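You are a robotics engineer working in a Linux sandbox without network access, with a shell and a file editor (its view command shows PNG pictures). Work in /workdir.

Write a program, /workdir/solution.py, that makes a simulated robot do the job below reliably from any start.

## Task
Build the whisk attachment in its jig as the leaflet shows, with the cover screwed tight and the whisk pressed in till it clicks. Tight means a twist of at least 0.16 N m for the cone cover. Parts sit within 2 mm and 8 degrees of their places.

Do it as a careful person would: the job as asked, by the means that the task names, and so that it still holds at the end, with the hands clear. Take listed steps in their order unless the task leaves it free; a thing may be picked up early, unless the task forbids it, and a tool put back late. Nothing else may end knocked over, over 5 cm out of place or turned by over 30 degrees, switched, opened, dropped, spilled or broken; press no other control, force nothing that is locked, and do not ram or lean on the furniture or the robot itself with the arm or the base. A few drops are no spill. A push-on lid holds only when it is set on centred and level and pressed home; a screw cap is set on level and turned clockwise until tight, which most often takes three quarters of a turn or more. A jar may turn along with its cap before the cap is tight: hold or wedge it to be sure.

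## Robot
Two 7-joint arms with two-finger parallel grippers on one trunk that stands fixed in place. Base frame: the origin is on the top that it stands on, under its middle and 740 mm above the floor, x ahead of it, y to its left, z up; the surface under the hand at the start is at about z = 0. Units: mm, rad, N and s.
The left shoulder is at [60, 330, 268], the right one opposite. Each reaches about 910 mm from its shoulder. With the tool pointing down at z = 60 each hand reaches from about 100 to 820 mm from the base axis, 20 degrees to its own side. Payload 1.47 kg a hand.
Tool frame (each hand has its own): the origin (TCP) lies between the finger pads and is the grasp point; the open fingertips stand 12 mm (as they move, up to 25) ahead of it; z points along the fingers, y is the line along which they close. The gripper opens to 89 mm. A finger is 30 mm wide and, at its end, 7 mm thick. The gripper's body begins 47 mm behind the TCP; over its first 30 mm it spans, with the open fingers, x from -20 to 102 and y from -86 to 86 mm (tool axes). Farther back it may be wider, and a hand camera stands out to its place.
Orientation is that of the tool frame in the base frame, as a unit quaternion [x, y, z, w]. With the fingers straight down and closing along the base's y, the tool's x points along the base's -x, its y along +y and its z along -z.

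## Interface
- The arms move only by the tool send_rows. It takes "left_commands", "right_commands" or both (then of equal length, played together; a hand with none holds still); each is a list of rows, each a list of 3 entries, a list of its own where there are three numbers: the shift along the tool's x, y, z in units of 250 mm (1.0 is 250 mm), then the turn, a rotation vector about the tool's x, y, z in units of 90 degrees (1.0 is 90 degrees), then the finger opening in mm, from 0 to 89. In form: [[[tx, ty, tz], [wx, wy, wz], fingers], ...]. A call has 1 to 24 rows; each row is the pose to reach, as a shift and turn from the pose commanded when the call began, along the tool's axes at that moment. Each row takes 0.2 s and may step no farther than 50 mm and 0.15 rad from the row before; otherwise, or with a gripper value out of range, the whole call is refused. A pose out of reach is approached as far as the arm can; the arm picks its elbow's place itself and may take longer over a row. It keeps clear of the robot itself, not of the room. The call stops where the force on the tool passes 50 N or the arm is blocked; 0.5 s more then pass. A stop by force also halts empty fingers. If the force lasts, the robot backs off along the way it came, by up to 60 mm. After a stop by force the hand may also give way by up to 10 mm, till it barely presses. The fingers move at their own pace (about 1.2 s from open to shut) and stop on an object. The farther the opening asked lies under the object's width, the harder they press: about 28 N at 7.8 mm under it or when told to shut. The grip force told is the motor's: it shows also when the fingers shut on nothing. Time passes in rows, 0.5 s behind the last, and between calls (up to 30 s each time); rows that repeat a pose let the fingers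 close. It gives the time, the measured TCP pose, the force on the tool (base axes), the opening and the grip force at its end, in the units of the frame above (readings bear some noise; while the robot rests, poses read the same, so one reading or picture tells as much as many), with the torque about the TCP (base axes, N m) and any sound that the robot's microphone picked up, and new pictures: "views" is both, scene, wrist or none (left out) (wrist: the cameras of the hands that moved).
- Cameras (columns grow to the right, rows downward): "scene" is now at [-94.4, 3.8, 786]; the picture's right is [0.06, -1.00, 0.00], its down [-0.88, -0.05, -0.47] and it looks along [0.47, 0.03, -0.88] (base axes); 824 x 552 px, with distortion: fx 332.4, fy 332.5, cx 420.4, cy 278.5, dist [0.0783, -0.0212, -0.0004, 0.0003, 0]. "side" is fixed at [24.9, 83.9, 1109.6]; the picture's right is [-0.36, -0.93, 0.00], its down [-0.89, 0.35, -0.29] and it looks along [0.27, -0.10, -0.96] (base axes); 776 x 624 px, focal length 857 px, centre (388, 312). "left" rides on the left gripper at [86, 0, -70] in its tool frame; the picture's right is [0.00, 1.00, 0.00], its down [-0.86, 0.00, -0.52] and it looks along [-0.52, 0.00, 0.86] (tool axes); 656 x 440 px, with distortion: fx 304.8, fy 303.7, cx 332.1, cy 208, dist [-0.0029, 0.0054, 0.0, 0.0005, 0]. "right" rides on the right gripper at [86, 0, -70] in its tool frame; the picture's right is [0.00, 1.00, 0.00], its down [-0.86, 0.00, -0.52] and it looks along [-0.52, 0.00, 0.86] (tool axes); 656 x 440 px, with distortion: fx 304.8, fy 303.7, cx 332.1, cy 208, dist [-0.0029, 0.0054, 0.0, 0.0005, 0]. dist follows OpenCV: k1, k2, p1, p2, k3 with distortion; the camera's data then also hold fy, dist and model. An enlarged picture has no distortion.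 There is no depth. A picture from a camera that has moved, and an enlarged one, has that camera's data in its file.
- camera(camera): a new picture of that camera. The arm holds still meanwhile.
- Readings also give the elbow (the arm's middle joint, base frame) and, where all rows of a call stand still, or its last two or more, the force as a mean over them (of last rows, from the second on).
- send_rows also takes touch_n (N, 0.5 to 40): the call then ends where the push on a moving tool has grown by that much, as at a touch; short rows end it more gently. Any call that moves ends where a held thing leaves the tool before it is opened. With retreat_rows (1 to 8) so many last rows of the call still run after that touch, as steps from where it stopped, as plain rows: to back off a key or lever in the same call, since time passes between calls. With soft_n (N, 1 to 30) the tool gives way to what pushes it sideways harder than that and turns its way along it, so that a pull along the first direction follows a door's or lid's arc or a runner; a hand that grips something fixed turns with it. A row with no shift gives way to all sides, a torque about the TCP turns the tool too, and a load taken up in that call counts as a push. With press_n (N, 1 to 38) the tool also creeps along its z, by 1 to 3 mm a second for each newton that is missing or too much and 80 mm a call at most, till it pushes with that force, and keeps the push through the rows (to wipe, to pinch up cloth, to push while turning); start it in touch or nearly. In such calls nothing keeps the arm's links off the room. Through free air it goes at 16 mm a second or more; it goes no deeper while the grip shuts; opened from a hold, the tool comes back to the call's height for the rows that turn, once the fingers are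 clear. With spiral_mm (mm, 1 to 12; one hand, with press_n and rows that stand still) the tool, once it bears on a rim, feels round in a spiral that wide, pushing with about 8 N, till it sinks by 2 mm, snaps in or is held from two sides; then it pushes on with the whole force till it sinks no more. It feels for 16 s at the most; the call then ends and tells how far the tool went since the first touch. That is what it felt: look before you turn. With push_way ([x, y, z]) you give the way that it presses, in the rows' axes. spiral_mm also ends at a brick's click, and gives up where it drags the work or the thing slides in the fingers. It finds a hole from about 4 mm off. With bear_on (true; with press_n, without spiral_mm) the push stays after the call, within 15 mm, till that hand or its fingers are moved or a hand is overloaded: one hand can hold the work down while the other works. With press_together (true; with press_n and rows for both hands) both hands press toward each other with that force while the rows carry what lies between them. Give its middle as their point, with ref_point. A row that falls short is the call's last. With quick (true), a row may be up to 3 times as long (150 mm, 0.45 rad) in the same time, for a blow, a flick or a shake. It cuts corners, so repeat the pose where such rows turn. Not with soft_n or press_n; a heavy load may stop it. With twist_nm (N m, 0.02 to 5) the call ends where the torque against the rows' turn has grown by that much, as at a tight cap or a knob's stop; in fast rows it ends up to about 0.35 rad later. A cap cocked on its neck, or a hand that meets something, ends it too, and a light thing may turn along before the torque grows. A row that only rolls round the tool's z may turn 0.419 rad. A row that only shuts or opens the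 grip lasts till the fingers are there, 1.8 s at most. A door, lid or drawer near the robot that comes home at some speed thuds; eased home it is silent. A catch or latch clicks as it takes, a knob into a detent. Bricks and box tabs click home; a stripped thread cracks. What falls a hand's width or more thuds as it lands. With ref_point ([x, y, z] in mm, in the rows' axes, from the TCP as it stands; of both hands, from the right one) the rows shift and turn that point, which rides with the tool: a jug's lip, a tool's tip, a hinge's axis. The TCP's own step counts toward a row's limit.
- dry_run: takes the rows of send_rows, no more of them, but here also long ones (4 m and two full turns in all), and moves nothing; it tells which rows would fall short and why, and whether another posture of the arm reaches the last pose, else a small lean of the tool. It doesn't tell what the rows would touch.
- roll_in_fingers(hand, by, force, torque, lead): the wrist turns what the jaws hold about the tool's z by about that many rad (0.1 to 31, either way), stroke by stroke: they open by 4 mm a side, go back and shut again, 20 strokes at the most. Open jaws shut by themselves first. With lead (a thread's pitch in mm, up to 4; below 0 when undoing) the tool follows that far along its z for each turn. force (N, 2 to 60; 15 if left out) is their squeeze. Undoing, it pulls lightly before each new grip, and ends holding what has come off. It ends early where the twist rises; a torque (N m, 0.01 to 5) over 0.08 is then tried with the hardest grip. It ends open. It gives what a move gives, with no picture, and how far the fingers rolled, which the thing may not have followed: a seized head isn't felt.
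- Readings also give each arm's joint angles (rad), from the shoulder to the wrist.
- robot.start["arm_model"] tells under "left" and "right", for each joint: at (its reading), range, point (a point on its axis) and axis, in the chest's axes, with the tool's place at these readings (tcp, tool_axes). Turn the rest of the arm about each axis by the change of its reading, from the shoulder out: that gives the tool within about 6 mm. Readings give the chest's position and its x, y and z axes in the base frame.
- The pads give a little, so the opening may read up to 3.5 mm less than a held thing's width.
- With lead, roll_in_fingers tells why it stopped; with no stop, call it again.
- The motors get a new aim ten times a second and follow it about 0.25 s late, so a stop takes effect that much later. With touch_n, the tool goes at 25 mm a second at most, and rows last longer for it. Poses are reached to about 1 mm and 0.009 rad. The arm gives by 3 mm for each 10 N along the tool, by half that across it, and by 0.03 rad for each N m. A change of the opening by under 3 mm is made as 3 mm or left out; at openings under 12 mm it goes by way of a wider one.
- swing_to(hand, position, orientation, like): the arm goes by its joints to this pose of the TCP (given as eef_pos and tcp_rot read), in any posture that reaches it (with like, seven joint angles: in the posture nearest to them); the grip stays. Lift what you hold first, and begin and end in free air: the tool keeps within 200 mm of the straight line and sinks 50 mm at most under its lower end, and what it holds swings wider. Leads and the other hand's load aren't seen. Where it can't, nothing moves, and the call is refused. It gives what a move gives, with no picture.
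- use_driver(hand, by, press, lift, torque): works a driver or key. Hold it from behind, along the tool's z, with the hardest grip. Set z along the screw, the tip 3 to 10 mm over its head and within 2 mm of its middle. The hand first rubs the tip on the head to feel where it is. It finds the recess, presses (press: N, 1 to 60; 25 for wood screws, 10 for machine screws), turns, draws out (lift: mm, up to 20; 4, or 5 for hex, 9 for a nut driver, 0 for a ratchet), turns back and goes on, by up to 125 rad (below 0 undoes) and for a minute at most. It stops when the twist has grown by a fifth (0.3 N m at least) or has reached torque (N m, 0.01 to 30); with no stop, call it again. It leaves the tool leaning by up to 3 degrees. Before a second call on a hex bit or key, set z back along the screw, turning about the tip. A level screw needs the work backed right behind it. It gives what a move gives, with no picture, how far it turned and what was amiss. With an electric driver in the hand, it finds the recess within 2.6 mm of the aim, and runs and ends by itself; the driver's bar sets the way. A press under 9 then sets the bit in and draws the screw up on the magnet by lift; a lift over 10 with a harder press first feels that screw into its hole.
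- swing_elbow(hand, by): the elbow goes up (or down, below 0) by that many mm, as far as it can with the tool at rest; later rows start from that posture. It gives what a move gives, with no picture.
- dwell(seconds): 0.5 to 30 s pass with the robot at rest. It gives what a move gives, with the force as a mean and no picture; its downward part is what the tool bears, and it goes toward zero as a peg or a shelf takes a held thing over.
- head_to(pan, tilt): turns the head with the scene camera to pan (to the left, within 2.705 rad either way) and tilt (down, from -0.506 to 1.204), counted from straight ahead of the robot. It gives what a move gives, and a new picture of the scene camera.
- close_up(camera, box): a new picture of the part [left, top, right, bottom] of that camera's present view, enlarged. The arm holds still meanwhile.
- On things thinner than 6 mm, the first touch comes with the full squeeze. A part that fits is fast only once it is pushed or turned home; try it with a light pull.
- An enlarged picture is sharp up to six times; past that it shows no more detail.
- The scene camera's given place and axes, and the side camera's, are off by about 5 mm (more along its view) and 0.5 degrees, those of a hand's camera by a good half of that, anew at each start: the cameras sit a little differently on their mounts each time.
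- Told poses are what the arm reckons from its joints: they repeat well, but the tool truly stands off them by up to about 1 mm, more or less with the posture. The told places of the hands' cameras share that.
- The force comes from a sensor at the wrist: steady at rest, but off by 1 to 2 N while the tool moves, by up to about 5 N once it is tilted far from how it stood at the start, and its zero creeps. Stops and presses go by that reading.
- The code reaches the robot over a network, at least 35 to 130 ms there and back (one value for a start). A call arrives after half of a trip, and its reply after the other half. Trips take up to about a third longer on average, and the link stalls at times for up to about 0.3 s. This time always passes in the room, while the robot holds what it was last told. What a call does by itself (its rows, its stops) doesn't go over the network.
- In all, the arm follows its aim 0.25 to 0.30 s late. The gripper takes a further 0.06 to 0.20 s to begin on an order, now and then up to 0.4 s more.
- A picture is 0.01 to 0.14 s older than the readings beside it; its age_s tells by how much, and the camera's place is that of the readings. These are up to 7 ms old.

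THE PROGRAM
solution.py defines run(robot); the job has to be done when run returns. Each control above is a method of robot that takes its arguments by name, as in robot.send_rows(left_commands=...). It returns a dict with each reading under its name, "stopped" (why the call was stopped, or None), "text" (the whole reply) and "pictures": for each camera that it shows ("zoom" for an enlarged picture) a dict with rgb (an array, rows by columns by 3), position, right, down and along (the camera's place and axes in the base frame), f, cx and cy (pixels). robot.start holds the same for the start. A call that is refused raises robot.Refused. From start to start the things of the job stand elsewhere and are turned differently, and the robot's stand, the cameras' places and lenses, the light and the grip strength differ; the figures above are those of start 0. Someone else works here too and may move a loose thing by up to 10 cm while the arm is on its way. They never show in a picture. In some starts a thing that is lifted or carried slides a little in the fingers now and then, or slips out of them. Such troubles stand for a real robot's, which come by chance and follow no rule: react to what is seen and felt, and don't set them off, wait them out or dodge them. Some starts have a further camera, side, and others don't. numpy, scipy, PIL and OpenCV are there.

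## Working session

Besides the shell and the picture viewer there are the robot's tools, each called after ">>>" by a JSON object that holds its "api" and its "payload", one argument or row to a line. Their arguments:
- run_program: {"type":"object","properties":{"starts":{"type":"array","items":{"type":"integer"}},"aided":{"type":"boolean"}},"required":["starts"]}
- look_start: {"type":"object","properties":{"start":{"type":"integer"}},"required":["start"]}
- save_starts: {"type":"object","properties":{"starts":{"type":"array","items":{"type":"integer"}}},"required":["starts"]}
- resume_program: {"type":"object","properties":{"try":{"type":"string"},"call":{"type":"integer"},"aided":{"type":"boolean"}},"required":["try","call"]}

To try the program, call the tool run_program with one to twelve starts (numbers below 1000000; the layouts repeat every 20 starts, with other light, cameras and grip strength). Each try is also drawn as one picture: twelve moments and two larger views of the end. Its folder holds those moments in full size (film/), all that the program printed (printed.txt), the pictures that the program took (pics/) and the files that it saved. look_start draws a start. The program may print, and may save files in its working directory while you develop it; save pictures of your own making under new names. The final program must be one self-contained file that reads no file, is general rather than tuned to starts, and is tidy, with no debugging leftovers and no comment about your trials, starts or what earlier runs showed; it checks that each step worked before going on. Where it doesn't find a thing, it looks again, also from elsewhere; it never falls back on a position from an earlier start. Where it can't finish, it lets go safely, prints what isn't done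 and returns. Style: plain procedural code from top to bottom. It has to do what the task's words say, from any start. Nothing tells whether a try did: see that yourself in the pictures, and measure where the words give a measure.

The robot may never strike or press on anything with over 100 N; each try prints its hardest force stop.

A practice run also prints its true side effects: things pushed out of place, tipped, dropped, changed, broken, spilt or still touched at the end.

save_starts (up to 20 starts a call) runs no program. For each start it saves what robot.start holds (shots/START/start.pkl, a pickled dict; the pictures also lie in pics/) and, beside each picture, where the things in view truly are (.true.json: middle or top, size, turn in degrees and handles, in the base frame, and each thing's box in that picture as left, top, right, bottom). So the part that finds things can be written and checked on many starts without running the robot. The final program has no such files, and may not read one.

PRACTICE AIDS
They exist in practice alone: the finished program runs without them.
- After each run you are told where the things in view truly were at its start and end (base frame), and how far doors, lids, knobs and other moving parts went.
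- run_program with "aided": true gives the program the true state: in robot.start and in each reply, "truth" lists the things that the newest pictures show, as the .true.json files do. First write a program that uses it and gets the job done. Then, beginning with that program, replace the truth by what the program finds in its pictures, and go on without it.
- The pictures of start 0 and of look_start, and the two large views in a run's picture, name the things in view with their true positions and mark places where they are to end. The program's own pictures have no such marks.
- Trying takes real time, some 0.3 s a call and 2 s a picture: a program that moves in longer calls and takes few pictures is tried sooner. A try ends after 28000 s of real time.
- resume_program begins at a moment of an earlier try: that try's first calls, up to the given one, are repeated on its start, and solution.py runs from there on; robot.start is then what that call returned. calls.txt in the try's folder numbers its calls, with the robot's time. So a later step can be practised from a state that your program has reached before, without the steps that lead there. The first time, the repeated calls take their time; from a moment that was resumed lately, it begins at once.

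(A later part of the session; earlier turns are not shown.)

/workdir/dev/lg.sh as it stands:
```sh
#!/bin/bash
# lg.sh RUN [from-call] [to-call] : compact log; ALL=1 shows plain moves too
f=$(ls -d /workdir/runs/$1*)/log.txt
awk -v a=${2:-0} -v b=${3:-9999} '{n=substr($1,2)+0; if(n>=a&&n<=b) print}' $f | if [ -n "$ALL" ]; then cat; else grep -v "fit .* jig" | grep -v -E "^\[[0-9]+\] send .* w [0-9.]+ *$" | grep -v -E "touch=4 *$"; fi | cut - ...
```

```bash
cd /workdir; sed -n 331,610p dev/src/60_steps.py; cat dev/src/70_job.py
```

```text
            thing["pose"] = pose


def mean_angle(angles, folds):
    return np.angle(np.exp(1j * folds * np.array(angles)).sum()) / folds


def place_of(hand, name):
    """Where the part goes: the middle of its underside, and the heading it needs (None, if any will do)."""
    jig, seat = state[hand]["jig"], PARTS[name]["seat"]
    if name == "cup":
        return np.r_[jig[0][:2], seat], heading(jig[1]) + QUARTER
    poses = [thing["pose"] for thing in mates(name)]
    if name == "planet":
        sun, carrier = poses
        taken = [thing["pose"][0][:2] for thing in state["fitted"] if thing["name"] == "planet"]
        pins = [(carrier[0] + carrier[1] @ spot)[:2] for spot in PIN_SPOTS]
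        pin = min((pin for pin in pins if all(np.linalg.norm(pin - spot) > 8 for spot in taken)),
                  key=lambda pin: abs(wrap(bearing_of(pin - carrier[0][:2]) - heading(jig[1]) - 1)))
        return np.r_[pin, seat], 2 * bearing_of(pin - sun[0][:2]) - heading(sun[1]) + TURN / 24
    middle = np.mean([along(pose, PARTS[thing["name"]]["height"]) for pose, thing in zip(poses, mates(name))], 0)
    angles = [bearing_of(pose[0] - middle) for pose in poses]
    turn = None
    if name == "ring gear":
        turn = mean_angle([angle + (heading(pose[1]) - angle) / 3 for angle, pose in zip(angles, poses)], 36)
    if name == "spindle":
        turn = mean_angle(angles, 3)
    return np.r_[middle[:2], seat], turn


def fitting_yaw(hand, name, spot, turn, near):
    """The hand's yaw for fitting the held part, as near as can be to the given one."""
    if turn is None:
        return near
    now = heading(tool_axes([0, 0, 0, 0, upright_lean(hand)]) @ state[hand]["held"]["pose"][1])
    yaws = wrist_yaws(hand, spot, turn - now, TURN / PARTS[name]["folds"])
    if name == "planet":
        slant = np.abs(wrap(yaws - bearing_of(spot - last_fitted("carrier")["pose"][0]), TURN / 2))
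        yaws = yaws[np.abs(slant - np.radians(50)) <= np.radians(15.1)]
    return yaws[np.abs(yaws - near).argmin()]


def line_up(robot, hand, turned):
    """Brings the held part beside its place, measures both, and takes it over the place.  The hand stands so much
    turned from its easiest yaw.  Gives its pose with the part seated."""
    name, width = state[hand]["held"]["name"], reading(hand, "width")
    spot, turn = place_of(hand, name)
    yaw = fitting_yaw(hand, name, spot, turn, easy_yaw(hand, spot) + SIDE[hand] * turned)
    back = spin(yaw) @ [max(35, PARTS[name]["radius"] + 16), 0, 0]
    look = carrying(hand, np.r_[spot[:2], stack_top() + 12] + back, yaw, 0)
    travel(robot, hand, lifted_clear(hand, look, width, 6))
    check_held(robot, hand)
    if abs(upright_lean(hand)) > 0.2:
        raise Trouble(f"the {name} has tipped in the fingers")
    measure_mates(robot, hand)
    spot, turn = place_of(hand, name)
    lean = upright_lean(hand) if abs(upright_lean(hand)) > 0.06 else 0
    seated = carrying(hand, spot, fitting_yaw(hand, name, spot, turn, yaw), lean)
    over = raised(seated, stack_top() + 4 - spot[2])
    stopped = move(robot, hand, [np.r_[over[:2], here(hand)[2], over[3:]], over], step=20, rest=2)
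    if stopped:
        raise Trouble(stopped)
    return seated


def lower(robot, hand, seated):
    """Lowers the held part into its place, feeling for the way in where it catches.  Says whether it went in."""
    part = PARTS[state[hand]["held"]["name"]]
    goal = raised(seated, part.get("release", part["seat"] - 1.5) - part["seat"])
    depth = seated[2] + part.get("release", part.get("thread", part["seat"])) - part["seat"] + 1.8
    depth += 4 * ("squeeze" in part)
    move(robot, hand, [goal], step=3, touch_n=7)
    if here(hand)[2] > depth:
        send(robot, hand, still(state[hand]["opening"], 4), press_n=8, spiral_mm=2)
    if here(hand)[2] > depth:
        move(robot, hand, [np.r_[here(hand)[:2], goal[2:]]], step=3, touch_n=7)
    return here(hand)[2] <= depth


def look_at_fitted(robot, hand, name, pose):
    """Looks with the empty hand, from a second side if need be, for the part at this pose on the jig.
    Gives where it is (None, if it isn't there) and whether that is its place."""
    top, seen = max(stack_top(), pose[0][2] + PARTS[name]["height"]), None
    nearest = here(hand)[3] if np.linalg.norm(here(hand)[:2] - pose[0][:2]) < 60 else easy_yaw(hand, pose[0])
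    for yaw in (nearest, nearest + np.sign(easy_yaw(hand, pose[0]) + SIDE[hand] - nearest)):
        look = np.r_[pose[0][:2], top + 40, yaw, 0] + np.r_[spin(yaw) @ [38, 0, 0], 0, 0]
        if np.linalg.norm(here(hand)[:2] - pose[0][:2]) < 60:
            move(robot, hand, [raised(here(hand), look[2] - here(hand)[2]), look], step=25, rest=2)
        else:
            travel(robot, hand, look, OPEN)
        view = part_view(robot, hand, name, pose, 6)
        for rise in (0, 5):
            found, share = locate(view, name, (pose[0] + rise * UP, pose[1]), 3, rise=3, lean=0.03)
            if share > 0.5 and abs(found[0][2] - pose[0][2] - 0.6) < 2 and tilt(found[1]) < 0.11:
                return found, True
            if share > 0.6:
                seen = found
        if seen is None and name != "cup":
            merit, found = search_closely(view, name, [pose[0]], 10)
            seen = found if merit > 0.6 and tilt(found[1]) < 1.15 else None
    return seen, False


def stroke_seal(robot, hand, pose):
    """Strokes the high side of a seal that is cocked on the spindle's tip down and outward with the shut fingers."""
    slope = UP - pose[1][:, 2] * pose[1][2, 2]
    crest = along(pose, PARTS["seal"]["height"]) + SEAL_RIM * slope / np.linalg.norm(slope)
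    level = along(last_fitted("spindle")["pose"], PARTS["spindle"]["height"] + 0.7)
    level = level + SEAL_RIM * spin(bearing_of(slope))[:, 0]
    start, end = (np.r_[point + tip_reach(SHUT) * UP, here(hand)[3], 0] for point in (crest, level))
    start[2] = max(start[2], end[2])
    move(robot, hand, [raised(start, 8)], SHUT, rest=5)
    move(robot, hand, [raised(start, 1), end], step=1.5, touch_n=10)
    move(robot, hand, [raised(here(hand), 8)], step=8)
    send(robot, hand, still(30))


def settle(robot, hand, name, pose):
    """Looks at a part that should be at this pose on the jig, and levels it if it is the seal and cocked.
    Gives where it is (None, if it isn't there) and whether that is its place."""
    found, sits = look_at_fitted(robot, hand, name, pose)
    for _ in range(3):
        if name == "seal" and found and not sits and tilt(found[1]) > 0.05:
            stroke_seal(robot, hand, found)
            found, sits = look_at_fitted(robot, hand, name, pose)
    return found, sits


def fit_part(robot, hand):
    """Fits the held part and checks that it sits; where it doesn't, it is taken up and tried from another side."""
    name = state[hand]["held"]["name"]
    part = PARTS[name]
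    for turned in (0, 0.7, -0.6, 1.4):
        seated = line_up(robot, hand, turned)
        if lower(robot, hand, seated):
            released, (position, rotation) = here(hand), held_pose(hand)
            height = position[2] if name == "cover" else part["seat"]
            let_go(robot, hand)
            found, sits = settle(robot, hand, name, (np.r_[position[:2], height], spin(heading(rotation))))
            if sits:
                note_fitted(name, found)
                return
            if found is None:
                raise Trouble(f"the {name} isn't in its place")
            again = released + np.r_[middle_of(name, found) - middle_of(name, (position, rotation)), 0, 0]
            if askew(found):
                yaws = wrist_yaws(hand, position, bearing_of(found[1][:, 2]), TURN / 2)
                again[3] = yaws[np.abs(yaws - again[3]).argmin()]
            move(robot, hand, [np.r_[again[:2], here(hand)[2], again[3:]]], part["width"] + 7, step=20, rest=2)
            move(robot, hand, [again], step=4, touch_n=3)
            grip(robot, hand, name, found, part["hold"], part["width"])
        move(robot, hand, [lifted_clear(hand, here(hand), reading(hand, "width"), 6)], step=5)
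    raise Trouble(f"the {name} doesn't go in")


def look_in_place(robot, name):
    """Looks whether a part that isn't on the bench has got into its place, or is caught over it.  Says whether so."""
    hand = nearer_hand(state["jig"][0])
    spot, turn = place_of(hand, name)
    park(robot, OTHER[hand])
    found, sits = settle(robot, hand, name, (np.r_[spot[:2], PARTS[name].get("thread", spot[2])], spin(turn or 0)))
    if sits:
        note_fitted(name, found)
    elif found:
        state["loose"].append(dict(name=name, pose=found))
    return bool(found)


def twist_on(robot, hand, zero):
    """Turns the held cover on in small steps while the twist is rising.  Says whether it got tight."""
    for _ in range(5):
        roll(robot, hand, 0.08, 0.04, SHUT, press_n=5)
        if reading(hand, "wrist_torque")[2] - zero >= TIGHT:
            return True
    return False


def screw_cover(robot):
    """Turns the cover clockwise, stroke by stroke, until it is tight, and looks whether it is down."""
    hand = min(SIDE, key=lambda hand: np.linalg.norm(here(hand)[:2] - state["jig"][0][:2]))
    cover, part = last_fitted("cover"), PARTS["cover"]
    spot, opening, tight = cover["pose"][0], part["width"] + 9, False
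    start = azimuth(hand, spot) + np.radians(168 * SIDE[hand] + 145)
    park(robot, OTHER[hand])
    for stroke in range(8):
        height = max(part["seat"], part["thread"] - THREAD_LEAD * state["turned"] / TURN)
        pose = np.r_[spot[:2], height + part["hold"] + tip_reach(part["width"]), start, 0]
        if stroke:
            move(robot, hand, [np.r_[pose[:3], here(hand)[3], 0]], opening)
            roll(robot, hand, here(hand)[3] - start, 0.41, opening)
        else:
            travel(robot, hand, raised(pose, 50), opening)
        if move(robot, hand, [pose], step=5, touch_n=4, rest=1) and here(hand)[2] > pose[2] + 2:
            raise Trouble("the fingers met something on the way to the cover")
        zero = reading(hand, "wrist_torque")[2]
        send(robot, hand, still(SHUT))
        angle, rate = (5.0, 0.4) if state["turned"] < 6 else (3.5, 0.15)
        stopped = roll(robot, hand, angle, rate, SHUT, press_n=5, twist_nm=0.15)
        tight = (stopped or reading(hand, "wrist_torque")[2] - zero > 0.1) and twist_on(robot, hand, zero)
        state["turned"] += start - here(hand)[3]
        send(robot, hand, still(opening))
        if tight:
            break
    found, sits = look_at_fitted(robot, hand, "cover", (np.r_[spot[:2], part["seat"]], np.eye(3)))
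    if not (tight and sits):
        raise Trouble("the cover isn't screwed down tight")
    cover["pose"], state["tight"] = found, True


def press(robot, hand, force):
    """Pushes straight down with that force.  Says whether a click was heard."""
    way = (-UP @ measured_frame(hand)[1]).tolist()
    send(robot, hand, still(state[hand]["opening"], 6), press_n=force, push_way=way)
    return any(sound in str(state["readings"].get("heard")) for sound in ("snap", "click"))


def insert_whisk(robot, hand):
    """Stands the held whisk in the spindle and presses on it until it clicks, or slides in the fingers."""
    spot = place_of(hand, "whisk")[0]
    for yaw in whisk_yaws(hand):
        beside = np.r_[spot[:2], stack_top() + 10] + spin(yaw) @ [45, 55 * SIDE[hand], 0]
        look = carrying(hand, beside, yaw, upright_lean(hand))
        if in_reach(robot, hand, look, SHUT):
            break
    else:
        raise Trouble("the hand can't hold the whisk over the spindle")
    for _ in range(3):
        travel(robot, hand, look)
        check_held(robot, hand)
        if not 1.1 < upright_lean(hand) < 1.7:
            raise Trouble("the whisk has tipped in the fingers")
        measure_mates(robot, hand)
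        seated = carrying(hand, place_of(hand, "whisk")[0], yaw, upright_lean(hand))
        move(robot, hand, [raised(seated, 22), raised(seated, 15)], step=20, rest=2)
        move(robot, hand, [raised(seated, -4)], step=2, touch_n=3)
        if here(hand)[2] > seated[2] + 5:
            way = (-UP @ measured_frame(hand)[1]).tolist()
            send(robot, hand, still(SHUT, 4), press_n=8, spiral_mm=3, push_way=way)
            move(robot, hand, [np.r_[here(hand)[:2], seated[2] - 4, seated[3:]]], step=2, touch_n=3)
        if here(hand)[2] < seated[2] + 5:
            break
        move(robot, hand, [raised(here(hand), 12)], step=4)
    else:
        raise Trouble("the whisk doesn't go in")
    touching, (position, rotation) = here(hand), held_pose(hand)
    for force in (14, 20, 23, 26, 30):
        state["clicked"] = press(robot, hand, force)
        if state["clicked"] or here(hand)[2] < touching[2] - 4:
            break
    pose = (np.r_[position[:2], PARTS["whisk"]["seat"]], spin(heading(rotation)))
    state["fitted"].append(dict(name="whisk", pose=pose))
    state[hand]["held"] = None
    move(robot, hand, [np.r_[touching[:2], here(hand)[2] + 1, touching[3:]]], 40, rest=3)
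    move(robot, hand, [here(hand) - np.r_[75 * tool_axes(here(hand))[:, 2], 0, 0]], step=15, rest=2)
    found, share = locate(part_view(robot, hand, "whisk", pose, 4), "whisk", pose, 3, rise=3, lean=0.03)
    if share < 0.5 or abs(found[0][2] - pose[0][2]) > 4 or tilt(found[1]) > 0.12:
        state["fitted"].pop()
        state["clicked"] = False
        raise Trouble("the whisk doesn't stand in the spindle")
    last_fitted("whisk")["pose"] = found


def press_whisk_from_above(robot):
    """Takes the top of the whisk's balloon between the fingertips and presses on it until it clicks."""
    hand = min(SIDE, key=lambda hand: np.linalg.norm(here(hand)[:2] - state["jig"][0][:2]))
    spot = place_of(hand, "whisk")[0]
    top = np.r_[spot + UP * (PARTS["whisk"]["height"] + tip_reach(16)), easy_yaw(hand, spot), 0]
    park(robot, OTHER[hand])
    travel(robot, hand, raised(top, 15), 16)
    move(robot, hand, [raised(top, -12)], step=2, touch_n=3)
    state["clicked"] = any(press(robot, hand, force) for force in (14, 22, 28, 34))
    move(robot, hand, [here(hand)], 36, rest=2)
    move(robot, hand, [raised(top, 25)], step=8)
    if not state["clicked"]:
        raise Trouble("the whisk didn't click")


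# ---------------------------------------------------------------- the job

MOST_TROUBLES = 14


def begin(robot):
    state.clear()
    state.update({"readings": robot.start, "jig": None, "pan": 0.0, "furniture": np.zeros((0, 4)), "loose": [],
                  "fitted": [], "looked in vain": [], "surveyed": False, "whisk moved": False, "turned": 0.0,
                  "untouched": False, "last had": {}, "tight": False, "clicked": False})
    for hand in SIDE:
        picture = robot.start["pictures"][hand]
        state[hand] = dict(yaw=0.0, opening=OPEN, mount=np.zeros(6), jig=None, held=None,
                           size=np.array(picture["rgb"].shape[1::-1], float),
                           lens=dict(focal=np.full(2, picture["f"]), centre=np.array([picture["cx"], picture["cy"]])))
        state[hand]["out of reach"] = []


def in_the_way(thing):
    """A loose thing that has to be put aside before this one is taken, if there is one."""
    others = [(other, discs(other["name"], other["pose"])) for other in state["loose"] if other is not thing]
    own = discs(thing["name"], thing["pose"])
    for other, blocks in others:
        if apart(blocks, np.array([[*state["jig"][0][:2], 58, 0]])) < 0:
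            return other
        if other["name"] == "whisk" and apart(blocks, own) < 15:
            return other
    choices = grasp_choices(thing)
    if others and (not choices or choices[0]["gap"] < 1.5):
        gap, nearest = min(((apart(blocks, own), other) for other, blocks in others), key=first)
        return nearest if gap < 40 else None
    return None


def seek(robot, name):
    """Looks for a part that the head's camera didn't show: in its place, where it was lost, on the jig, under the
    whisk and all round."""
    lost = name in state["last had"] and name != "whisk"
    if lost and (look_in_place(robot, name) or any(look_closely(robot, name, centre)
                                                   for centre in (state["jig"][0], state["last had"][name]))):
        return
    may_hide = loose_ones("whisk") and not state["whisk moved"]
    if (lost or not may_hide) and look_around(robot, name):
        return
    if not may_hide:
        state["looked in vain"] = []
        raise Trouble(f"the {name} is nowhere to be seen")
    put_down(robot, take(robot, loose_ones("whisk")[0]))
    state["whisk moved"] = True


def next_part(robot, name):
    """Fits the next part, or sets down anew what is in its way or wasn't taken as fitting needs."""
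    thing = min(loose_ones(name), key=lambda thing: np.linalg.norm(thing["pose"][0] - state["jig"][0]))
    blocker = in_the_way(thing)
    hand = take(robot, blocker or thing)
    lean = upright_lean(hand)
    if not blocker and name != "whisk" and abs(lean) < 0.12:
        fit_part(robot, hand)
    elif not blocker and name == "whisk" and 1.3 < lean < 1.65 and reading(hand, "width") < 20 and whisk_yaws(hand):
        insert_whisk(robot, hand)
    else:
        put_down(robot, hand)


def next_step(robot):
    for hand in SIDE:
        if state[hand]["held"]:
            put_down(robot, hand)
    wanted = ORDER[len(state["fitted"]):][:1]
    if not state["surveyed"] or (wanted and not loose_ones(wanted[0]) and not state["untouched"]):
        survey(robot)
    if len(state["fitted"]) > ORDER.index("cover") and not state["tight"]:
        screw_cover(robot)
    elif not wanted:
        press_whisk_from_above(robot)
    elif loose_ones(wanted[0]):
        next_part(robot, wanted[0])
    else:
        seek(robot, wanted[0])


def finish(robot):
    """Lets go of what a hand still holds, takes both hands clear and says what isn't done."""
    for hand in SIDE:
        try:
            if state[hand]["held"]:
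                put_down(robot, hand)
        except (Trouble, robot.Refused):
            move(robot, hand, [raised(here(hand), -here(hand)[2])], step=8, touch_n=3)
            let_go(robot, hand)
        try:
            park(robot, hand)
        except (Trouble, robot.Refused) as trouble:
            print(f"The {hand} hand isn't parked: {trouble}")
    undone = ([f"fit the {name}" for name in ORDER[len(state["fitted"]):]]
              + ["screw the cover tight"] * (not state["tight"]) + ["click the whisk in"] * (not state["clicked"]))
    print("Not done: " + ", ".join(undone) if undone else "Done: the cover is tight and the whisk has clicked in.")


def work(robot):
    troubles = 0
    for _ in range(60):
        if state["clicked"] or troubles == MOST_TROUBLES:
            break
        try:
            next_step(robot)
        except (Trouble, robot.Refused) as trouble:
            print(f"Looking again: {trouble}")
            troubles += 1
            state["surveyed"] = False
    finish(robot)


def run(robot):
    begin(robot)
    work(robot)
```

```bash
cd /workdir; ls runs | grep 047; cat dev/debug.py; cat dev/drops.py; cat dev/replay.py | head -80; cat dev/mont.py
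```

```text
047_start200
047_start201
047_start202
047_start203
047_start206
047_start208
047_start209
047_start212
047_start213
047_start217

# ======== dev wrapper
import pickle, time, base64, traceback
_log = open('log.txt', 'w', buffering=1); _n = [0]; _rec = []; _quiet = [0]
def L(*a):
    print(f'[{_n[0]}]', *[np.round(x, 2).tolist() if isinstance(x, (np.ndarray, float)) else x for x in a], file=_log)
def P_(pose): return ' '.join(f'{v:.1f}' for v in pose[0]) + f" y{np.degrees(bearing_of(pose[1][:, 2]) if lying(pose) else heading(pose[1])):.1f} t{np.degrees(tilt(pose[1])):.1f}"
class _Rob:
    def __init__(s, r): s._r = r; s.start = r.start; s.Refused = r.Refused
    def __getattr__(s, k):
        def f(**kw):
            _n[0] += 1
            try: r = (k == 'send_rows' and '_inject' in globals() and _inject(s._r, kw)) or getattr(s._r, k)(**kw)
            except s.Refused as e:
                L('REFUSED', k, str(e)[:300]); raise
            if k == 'dry_run': L('dry', r["text"][:420].replace('hand would fall short','').replace('no clear posture reaches the last pose from here','NP'))
            elif k not in ('close_up', 'camera'):
                h = kw.get('hand') or ('left' if 'left_commands' in kw else 'right')
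                extra = [l for l in r['text'].split('\n') if not l.startswith(('time_s', 'left_', 'right_', 'chest', 'head pan')) and 'joints allow' not in l]
                extra = ' | '.join(extra).replace("the force on the tool changed by as much as was asked; the commanded pose now lies on the row's line, as far along as the tool got", 'TOUCH')
                m = measured_pose_of(r, h)
                L(k[:4], h[0], r['time_s'], *r[h + '_eef_pos'], m, 'F', *r[h + '_wrist_force'], 'T', r[h + '_wrist_torque'][2], 'q', *[round(x, 1) for x in r[h + '_joint angles']], 'g', r[h + '_grasp_force'], 'w', r[h + '_width'], ' '.join(f'{a[:5]}={b}' for a, b in kw.items() if isinstance(b, (int, float))), extra)
            return r
        return f
def measured_pose_of(r, h):
    a = Rotation.from_quat(r[h + '_tcp_rot']).as_matrix()
    return f"y{np.degrees(np.arctan2(-a[0,1],a[1,1])):.1f} l{np.degrees(np.arctan2(a[2,0],-a[2,2])):.1f}"
_make_view = make_view
def make_view(picture, position=None):
    v = _make_view(picture, position); v['call'] = _n[0]; return v
_k = [0]
def _show(view, name, pose, out, share, a=(), k={}, tag='fit'):
    _k[0] += 1
    L('  ' + tag, _k[0], name, P_(out), 's', float(share))
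    im = view['rgb'][:, :, ::-1].copy()
    e = seen_edges(view, name, out)
    if len(e):
        for u, v in project(view, e[:, :3] @ out[1].T + out[0]): cv2.circle(im, (int(u * 8), int(v * 8)), 6, (0, 255, 0), -1, cv2.LINE_AA, 3)
    cv2.putText(im, f'{_k[0]} c{_n[0]} {name} {share:.2f}', (100, 20), 0, 0.6, (0, 255, 255), 2)
    cv2.imwrite(f'fit{_k[0]:03d}.jpg', im)
    _rec.append(dict(k=_k[0], name=name, pose=pose, out=out, share=share, a=a, kw=k, view={q: view[q] for q in ('eye', 'axes', 'focal', 'centre', 'call', 'fingers', 'solids', 'bench') if q in view}))
_fit = fit
def fit(view, name, pose, *a, **k):
    out, share = _fit(view, name, pose, *a, **k)
    if not _quiet[0] and view['rgb'].shape[1] < 2000: _show(view, name, pose, out, share, a, k)
    return out, share
_search = search
def search(view, name, spot, radius, slant):
    _quiet[0] += 1
    try: merit, pose = _search(view, name, spot, radius, slant)
    finally: _quiet[0] -= 1
    if view['rgb'].shape[1] < 2000: _show(view, name, pose, pose, merit, (spot, radius, slant), {}, 'srch')
    return merit, pose
_search_whisk = search_whisk
def search_whisk(view, *a):
    merit, pose = _search_whisk(view, *a)
    if view['rgb'].shape[1] < 2000: L('  srchw', P_(pose), float(merit))
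    return merit, pose
_note_parts = note_parts
def note_parts(view, flat, free):
    t0 = time.process_time(); had = len(state['loose'])
    _note_parts(view, flat, free)
    im = view['rgb'][:, :, ::-1].copy()
    for t in state['loose']:
        e = seen_edges(view, t['name'], t['pose'])
        for u, v in project(view, e[:, :3] @ t['pose'][1].T + t['pose'][0]): cv2.circle(im, (int(u * 8), int(v * 8)), 5, (0, 255, 0), -1, cv2.LINE_AA, 3)
        cv2.putText(im, t['name'], tuple(int(x) for x in project(view, t['pose'][0]) + [15, 25]), 0, 0.7, (0, 255, 255), 2)
    cv2.imwrite(f'wide{_n[0]:04d}.jpg', im, [1, 80])
    pickle.dump(dict({q: w for q, w in view.items() if q not in ('image', 'fields')}, state={k: v for k, v in state.items() if k not in ('readings', 'plain')}, had=had), open(f'wide{_n[0]:04d}.pkl', 'wb'))
    L('NOTED', f'{time.process_time() - t0:.0f}s', '; '.join(f"{t['name']} {t['pose'][0][0]:.0f} {t['pose'][0][1]:.0f}" + ('' if upright(t['pose']) else f" T{np.degrees(tilt(t['pose'][1])):.0f}") for t in state['loose'][had:]), 'MISSING', missing_parts())
def _traced(name):
    inner = globals()[name]
    def outer(*a, **k):
        L('>>', name, *[x['name'] if isinstance(x, dict) else x for x in a[1:] if isinstance(x, (str, dict, float, int))])
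        return inner(*a, **k)
    globals()[name] = outer
for _f in 'survey look_around look_closely stroke_seal take put_down line_up screw_cover insert_whisk press_whisk_from_above look_in_place finish'.split(): _traced(_f)
def mark(tag):
    L('MARK', tag)
    pickle.dump({k: ({q: w for q, w in v.items() if q != 'pictures'} if k == 'readings' else np.uint8(np.minimum(v, 255)) if k == 'plain' else v) for k, v in state.items()}, open(f'state_{_n[0]}.pkl', 'wb'))
_next_step = next_step; _stuck = []
class _GiveUp(Exception): pass
def next_step(robot):
    try: _next_step(robot)
    except (Trouble, robot.Refused) as e:
        L('TROUBLE', str(e)[:300]); mark('trouble'); _stuck.append(len(state['fitted']))
        if 'nowhere' in str(e) or _stuck[-5:] == _stuck[-1:] * 5: raise _GiveUp()
        raise
    mark(f"{len(state['fitted'])} fitted")
_run = run
def run(robot):
    r = _Rob(robot)
    try:
        if RESUME:
            import zlib
            state.update(pickle.loads(zlib.decompress(base64.b64decode(RESUME[1])))); _n[0] = RESUME[0]
            globals().get('resumed', work)(r)
        else:
            _run(r)
    except _GiveUp: print('GAVE UP')
    except Exception:
        L('CRASH', traceback.format_exc()); raise
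    finally:
        pickle.dump(_rec, open('fits.pkl', 'wb'))
MOST_TROUBLES = 30

# ======== dev only: drops parts on purpose to exercise the recovery
_D = dict(rng=None, plan={}, gone=0.0, was=None)
def _inject(r, kw):
    hand = 'left' if 'left_commands' in kw else 'right'; rows = kw[hand + '_commands']; held = state[hand]['held']
    if _D['rng'] is None:
        _D['rng'] = np.random.default_rng(int(abs(np.sum(r.start['pictures']['scene']['rgb'].astype(int)))) + DROP_SEED)
        _D['plan'] = {n: _D['rng'].uniform(*DROP_RANGE) for n in PARTS if _D['rng'].random() < DROP_P.get(n, DROP_P['*'])}
        L('PLAN', {k: round(v) for k, v in _D['plan'].items()})
    if not held: _D['gone'] = 0.0; return None
    if held['name'] not in _D['plan'] or 'press_n' in kw: return None
    pts = np.array([[0, 0, 0]] + [row[0] for row in rows]) * 250
    run = _D['gone'] + np.linalg.norm(np.diff(pts, axis=0), axis=1).cumsum()
    _D['gone'] = run[-1]
    if run[-1] < _D['plan'][held['name']]: return None
    k = int(np.argmax(run >= _D['plan'].pop(held['name'])))
    k = max(k - 1, 0)
    wide = min(float(reading(hand, 'width')) + 7, 89)
    new = rows[:k] + [[a, b, wide] for a, b, _ in (rows + rows[-1:] * 3)[k:min(k + 3, 24)]]
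    r.send_rows(**{hand + '_commands': new}); _n[0] += 1
    out = r.send_rows(**{hand + '_commands': still(state[hand]['opening'])})
    L('DROPPED', held['name'], 'row', k, 'of', len(rows), out[hand + '_eef_pos'], 'w', out[hand + '_width'], out.get('heard'))
    if held['name'] != 'seal' and out[hand + '_width'] < 1.5: out['stopped'] = 'the held thing left the tool'
    return out
DROP_SEED, DROP_RANGE, DROP_P = 1, (40, 280), {"*": 0.5}
import pickle,glob,cv2,json,os,numpy as np,functools,sys,time
src=''.join(open(f).read() for f in sorted(glob.glob('/workdir/dev/src/*.py'))); exec(src)
@functools.lru_cache(None)
def index(d): return [(f,json.load(open(f))) for f in glob.glob(d+'/pics/*zoom.json')]
@functools.lru_cache(None)
def fits(run): return pickle.load(open(glob.glob(f'/workdir/runs/{run}*')[0]+'/fits.pkl','rb'))
def load(run,k):
    d=glob.glob(f'/workdir/runs/{run}*')[0]; r=[r for r in fits(run) if r['k']==k][0]; V=r['view']
    f,j=min(index(d),key=lambda x:abs(x[1]['f']-V['focal'][0])*10+abs(x[1]['cx']-.5-V['centre'][0])+abs(x[1]['cy']-.5-V['centre'][1])+np.linalg.norm(x[1]['position']-V['eye'])+50*np.linalg.norm(x[1]['right']-V['axes'][:,0]))
    A=V['axes']
    v=make_view(dict(rgb=cv2.imread(f[:-4]+'png')[:,:,::-1],right=A[:,0],down=A[:,1],along=A[:,2],position=V['eye'],f=1,cx=0,cy=0)); v.update(V)
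    return v,r
def overlay(v,name,pose,text='',zoom=1):
    im=cv2.resize(v['rgb'][:,:,::-1],None,fx=zoom,fy=zoom,interpolation=cv2.INTER_CUBIC); e=seen_edges(v,name,pose)
    for a,b in (project(v,e[:,:3]@pose[1].T+pose[0])+.5)*zoom-.5: cv2.circle(im,(int(a*8),int(b*8)),6,(0,255,0),-1,cv2.LINE_AA,3)
    cv2.putText(im,text,(100*zoom,20),0,.6,(0,255,255),2); return im
def montage(ims,n=3,W=520):
    ims=[cv2.resize(i[:,(i.shape[1]-int(i.shape[0]*1.1))//2:][:,:int(i.shape[0]*1.1)],(W,int(W/1.1)),interpolation=cv2.INTER_AREA) for i in ims]
    n=min(n,len(ims))
    while len(ims)%n: ims.append(ims[0]*0)
    cv2.imwrite('/workdir/tmp/m.jpg',np.vstack([np.hstack(ims[k:k+n]) for k in range(0,len(ims),n)]),[1,90])
def P_(pose): return ' '.join(f'{v:.1f}' for v in pose[0]) + f" y{np.degrees(bearing_of(pose[1][:, 2]) if lying(pose) else heading(pose[1])):.1f} t{np.degrees(tilt(pose[1])):.1f}"
def wide(run,call):
    v=pickle.load(open(glob.glob(f'/workdir/runs/{run}*')[0]+f'/wide{call:04d}.pkl','rb')); v['image']=cv2.GaussianBlur(16*np.sqrt(v['rgb'].astype(np.float32)+4),(0,0),1.0); return v
def crop(v,name,pose,h=40,text='',size=400):
    c=middle_of(name,pose); p=project(v,c); z=size/2/(pixels_per_mm(v,c)*h); M=np.array([[z,0,size/2-z*p[0]],[0,z,size/2-z*p[1]]])
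    im=cv2.warpAffine(np.ascontiguousarray(v['rgb'][:,:,::-1]),M,(size,size),flags=cv2.INTER_CUBIC); e=seen_edges(v,name,pose)
    for a,b in project(v,e[:,:3]@pose[1].T+pose[0])@M[:,:2].T+M[:,2]: cv2.circle(im,(int(a*8),int(b*8)),6,(0,255,0),-1,cv2.LINE_AA,3)
    cv2.putText(im,text,(5,20),0,.55,(0,255,255),2); return im
def grid(ims,n=4):
    n=min(n,len(ims))
    while len(ims)%n: ims.append(ims[0]*0)
    cv2.imwrite('/workdir/tmp/m.jpg',np.vstack([np.hstack(ims[k:k+n]) for k in range(0,len(ims),n)]),[1,90])
import sys,glob,cv2,numpy as np,os
run=glob.glob(f'/workdir/runs/{sys.argv[1]}*')[0]; ks=[]
for a in sys.argv[2:]:
    ks+=list(range(int(a.split('-')[0]),int(a.split('-')[1])+1)) if '-' in a else [a if a[0]=='p' else int(a)]
if os.path.exists('/workdir/tmp/m.jpg'): os.remove('/workdir/tmp/m.jpg')
W=400 if len(ks)>6 else 520; n=4 if len(ks)>6 else 3
ims=[cv2.imread(f'{run}/fit{k:03d}.jpg' if isinstance(k,int) else glob.glob(f'{run}/pics/{int(k[1:]):03d}_*.png')[0]) for k in ks]
ims=[cv2.resize(i[:,(i.shape[1]-int(i.shape[0]*1.1))//2:][:,:int(i.shape[0]*1.1)],(W,int(W/1.1)),interpolation=cv2.INTER_AREA) for i in ims if i is not None]
n=min(n,len(ims))
while len(ims)%n: ims.append(ims[0]*0)
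cv2.imwrite('/workdir/tmp/m.jpg',np.vstack([np.hstack(ims[k:k+n]) for k in range(0,len(ims),n)]),[1,90])
```

```bash
cd /workdir; grep -n -E ">>|TROUBLE|DROPPED|NOTED" runs/047_start212*/log.txt | cut -c1-260 | tail -60
```

```text
1:[0] >> survey
37:[32] NOTED 19s whisk 306 -112 T83; cup 290 110; cover 363 -317; ring gear 128 81; carrier 222 -62; planet 289 -328; planet 191 -284; bush 273 12; seal 387 -42; spacer 456 -8; spindle 500 -183; planet 411 -258; sun pinion 509 -398; bearing 301 -102 MISSING [
38:[32] >> take cup
46:[39] >> line_up left 0
47:[41] DROPPED cup row 5 of 13 [390.0, -58.9, 65.4] w 0.0 None
49:[41] TROUBLE the cup slipped out of the fingers
51:[41] >> survey
59:[54] NOTED 23s whisk 306 -112 T83; cup 358 3; cover 363 -317; carrier 222 -62; ring gear 128 81; planet 289 -328; planet 191 -284; bush 273 12; seal 387 -42; spindle 500 -183; spacer 456 -8; planet 411 -258; bearing 301 -102; sun pinion 509 -398 MISSING []
60:[54] >> take cup
67:[60] >> line_up left 0
81:[70] >> take bush
87:[75] >> line_up left 0
101:[86] >> take sun pinion
109:[93] >> line_up right 0
110:[95] DROPPED sun pinion row 4 of 14 [460.4, -250.8, 74.1] w 0.0 None
112:[95] TROUBLE the sun pinion slipped out of the fingers
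114:[95] >> survey
121:[107] NOTED 21s whisk 305 -111 T83; cover 363 -317; ring gear 128 81; carrier 222 -62; planet 289 -328; planet 191 -284; seal 387 -42; spindle 500 -183; spacer 456 -8; planet 411 -258; bearing 301 -102; sun pinion 489 -308 T88 MISSING []
122:[107] >> take sun pinion
135:[114] >> put_down right
145:[122] >> take sun pinion
165:[131] >> put_down right
174:[138] >> take sun pinion
181:[144] >> line_up right 0
193:[154] >> take carrier
199:[159] >> line_up right 0
200:[161] DROPPED carrier row 2 of 12 [317.5, -101.6, 73.1] w 0.0 None
202:[161] TROUBLE the carrier slipped out of the fingers
204:[161] >> survey
211:[173] NOTED 16s whisk 305 -111 T83; cover 363 -317; ring gear 128 81; carrier 260 -71; planet 289 -328; planet 191 -284; seal 387 -42; spindle 500 -183; spacer 456 -8; planet 411 -258; bearing 301 -102 MISSING []
212:[173] >> take carrier
219:[179] >> line_up right 0
233:[189] >> take planet
239:[194] >> line_up right 0
245:[199] DROPPED planet row 0 of 5 [373.8, -137.1, 85.8] w 0.0 None
247:[199] TROUBLE the planet slipped out of the fingers
249:[199] >> survey
256:[211] NOTED 18s whisk 305 -111 T83; cover 363 -317; ring gear 128 81; planet 289 -328; planet 191 -284; seal 387 -42; spindle 500 -183; spacer 456 -8; bearing 301 -102; planet 528 -97 T82 MISSING []
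257:[211] >> take planet
283:[221] TROUBLE the fingers have no room at the planet
285:[221] >> survey
292:[233] NOTED 16s whisk 305 -111 T83; cover 363 -317; ring gear 128 81; planet 289 -328; planet 191 -284; seal 387 -42; spindle 500 -183; spacer 456 -8; bearing 301 -102; planet 528 -107 T98 MISSING []
293:[233] >> take planet
311:[241] TROUBLE the fingers have no room at the planet
313:[241] >> survey
321:[254] NOTED 16s whisk 305 -111 T83; cover 363 -317; ring gear 128 81; planet 289 -328; planet 191 -284; seal 387 -42; spindle 500 -183; spacer 456 -8; bearing 301 -102; planet 528 -107 T98 MISSING []
322:[254] >> take planet
348:[264] TROUBLE the fingers have no room at the planet
350:[264] >> survey
358:[277] NOTED 16s whisk 305 -111 T83; cover 363 -317; ring gear 128 81; planet 289 -328; planet 191 -284; seal 387 -42; spindle 500 -183; spacer 456 -8; bearing 301 -102; planet 528 -107 T98 MISSING []
359:[277] >> take planet
379:[287] TROUBLE the fingers have no room at the planet
```

```bash
cd /workdir; ALL=1 W=250 dev/lg.sh 047_start212 211 241 | sed 's/ q .* g / g /'; ls runs/047_start212 | head -80 | tr '\n' ' '
```

```text
[211] swin r 428.7 330.1 -460.0 320.3 y-74.7 l-0.1 F 0.1 0.5 -0.1 T 0.0 g 22.6 w 0.0  
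[211] NOTED 18s whisk 305 -111 T83; cover 363 -317; ring gear 128 81; planet 289 -328; planet 191 -284; seal 387 -42; spindle 500 -183; spacer 456 -8; bearing 301 -102; planet 528 -97 T82 MISSING []
[211] >> take planet
[212] dry every row is in reach
[213] send r 452.9 513.5 -100.7 69.3 y2.8 l-8.8 F 0.2 0.3 0.4 T -0.01 g 0.0 w 16.8  
[214] send r 454.2 515.7 -102.2 67.3 y2.8 l-8.5 F -0.1 0.5 0.3 T -0.01 g 0.0 w 16.8  
[215]   srch 64 planet 528.5 -93.2 0.0 y24.8 t0.0 s 0.12
[215]   srch 65 planet 531.6 -108.5 2.9 y174.6 t22.4 s 0.24
[215]   srch 66 planet 540.3 -81.8 5.8 y24.9 t48.7 s -1.0
[215]   srch 67 planet 530.1 -105.6 7.7 y97.7 t90.0 s 1.19
[216] dry every row is in reach
[217] send r 460.6 527.2 -88.0 102.9 y-82.3 l-8.5 F -0.1 0.3 -0.1 T 0.0 g 0.1 w 28.9  
[218]   srch 68 planet 527.8 -92.3 0.0 y9.9 t0.0 s 0.47
[218]   srch 69 planet 527.4 -86.5 3.5 y-91.5 t27.0 s 0.93
[218]   srch 70 planet 529.3 -97.6 5.8 y104.0 t48.7 s 0.35
[218]   srch 71 planet 529.3 -104.5 7.9 y97.5 t91.1 s 1.08
[219] dry every row is in reach
[220] send r 463.9 527.9 -87.2 102.2 y-82.8 l-8.6 F -0.1 0.4 0.0 T 0.0 g 0.0 w 28.9  
[221]   srch 72 planet 528.5 -92.6 -0.0 y16.7 t0.0 s 0.37
[221]   srch 73 planet 528.3 -86.2 3.5 y-91.3 t27.0 s 0.86
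[221]   srch 74 planet 528.2 -97.8 5.8 y91.0 t48.7 s 0.34
[221]   srch 75 planet 528.9 -94.0 7.6 y-86.6 t85.4 s 0.89
[221]   fit 76 planet 528.6 -91.5 0.3 y21.4 t2.1 s 0.39
[221]   fit 77 planet 528.4 -90.4 1.3 y22.2 t4.7 s 0.49
[221]   fit 78 planet 527.9 -88.1 1.6 y-94.5 t22.3 s 0.76
[221]   fit 79 planet 528.0 -88.9 0.5 y-94.7 t22.1 s 0.75
[221]   fit 80 planet 528.8 -94.5 7.3 y-82.0 t90.1 s 0.83
[221]   fit 81 planet 528.8 -94.5 7.3 y-82.0 t90.1 s 0.83
[221] TROUBLE the fingers have no room at the planet
[221] MARK trouble
[221] >> survey
[222] swin l 467.6 330.1 459.8 319.8 y74.4 l-0.0 F 0.4 0.3 0.7 T 0.0 g 0.1 w 28.5  
[223] send r 471.8 329.9 -459.9 320.5 y-74.3 l0.1 F 0.1 0.2 0.1 T 0.01 g 0.1 w 28.9  
[224] swin r 473.6 330.0 -459.8 319.7 y-74.3 l-0.1 F 0.2 0.2 0.1 T 0.0 g 0.2 w 28.9  
[225] head r 474.7 329.9 -459.9 319.7 y-74.3 l-0.1 F 0.2 0.1 0.2 T 0.0 g 0.0 w 28.9 pan=0.0 tilt=1.09 
[232] swin l 479.0 329.9 460.0 319.6 y74.6 l-0.2 F -0.1 0.2 0.5 T 0.0 g 0.1 w 28.5  
[233] swin r 481.2 330.3 -459.8 320.2 y-74.3 l-0.1 F -0.2 0.2 0.5 T 0.0 g 0.1 w 28.9  
[233] NOTED 16s whisk 305 -111 T83; cover 363 -317; ring gear 128 81; planet 289 -328; planet 191 -284; seal 387 -42; spindle 500 -183; spacer 456 -8; bearing 301 -102; planet 528 -107 T98 MISSING []
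[233] >> take planet
[234] dry every row is in reach
[235] send r 503.4 515.8 -102.5 68.0 y2.3 l-8.7 F 0.1 0.3 0.1 T -0.01 g 0.0 w 16.8  
[236]   srch 82 planet 528.2 -92.8 0.0 y20.0 t0.0 s 0.1
[236]   srch 83 planet 528.8 -92.2 2.9 y-154.3 t22.4 s 0.07
[236]   srch 84 planet 542.8 -119.8 6.7 y-14.9 t60.2 s -1.0
[236]   srch 85 planet 529.7 -105.3 7.6 y97.6 t90.0 s 1.15
[237] dry every row is in reach
[238] send r 509.5 527.2 -87.7 103.2 y-82.1 l-8.4 F 0.1 0.0 0.2 T 0.0 g 0.0 w 28.9  
[239]   srch 86 planet 528.1 -92.2 -0.0 y13.1 t0.0 s 0.42
[239]   srch 87 planet 527.7 -86.8 3.2 y-90.7 t24.7 s 0.94
[239]   srch 88 planet 529.5 -97.8 5.9 y102.9 t49.9 s 0.34
[239]   srch 89 planet 528.3 -104.2 7.6 y90.2 t87.7 s 0.74
[240] send r 513.2 527.9 -89.1 98.8 y-89.1 l-0.2 F 0.2 0.3 0.2 T 0.0 g 0.0 w 28.9  
[241]   srch 90 planet 528.3 -92.0 -0.0 y8.6 t0.0 s 0.27
[241]   srch 91 planet 526.6 -88.9 2.5 y-25.8 t19.0 s 0.43
[241]   srch 92 planet 528.3 -80.9 6.7 y-88.8 t60.2 s 0.27
[241]   srch 93 planet 529.5 -104.5 8.1 y96.2 t92.3 s 1.05
[241] TROUBLE the fingers have no room at the planet
[241] MARK trouble
[241] >> survey
calls.txt film film.png fit001.jpg fit002.jpg fit003.jpg fit004.jpg fit005.jpg fit006.jpg fit007.jpg fit008.jpg fit009.jpg fit010.jpg fit011.jpg fit012.jpg fit013.jpg fit014.jpg fit015.jpg fit016.jpg fit017.jpg fit018.jpg fit019.jpg fit020.jpg fit021.jpg fit022.jpg fit023.jpg fit024.jpg fit025.jpg fit026.jpg fit027.jpg fit028.jpg fit029.jpg fit030.jpg fit031.jpg fit032.jpg fit033.jpg fit034.jpg fit035.jpg fit036.jpg fit037.jpg fit038.jpg fit039.jpg fit040.jpg fit041.jpg fit042.jpg fit043.jpg fit044.jpg fit045.jpg fit046.jpg fit047.jpg fit048.jpg fit049.jpg fit050.jpg fit051.jpg fit052.jpg fit053.jpg fit054.jpg fit055.jpg fit056.jpg fit057.jpg fit058.jpg fit059.jpg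 fit060.jpg fit061.jpg fit062.jpg fit063.jpg fit064.jpg fit065.jpg fit066.jpg fit067.jpg fit068.jpg fit069.jpg fit070.jpg fit071.jpg fit072.jpg fit073.jpg fit074.jpg fit075.jpg fit076.jpg fit077.jpg 
```

```bash
cd /workdir; python dev/mont.py 047_start212 67 69 71 75 87 93
```

```text
(no output)
```

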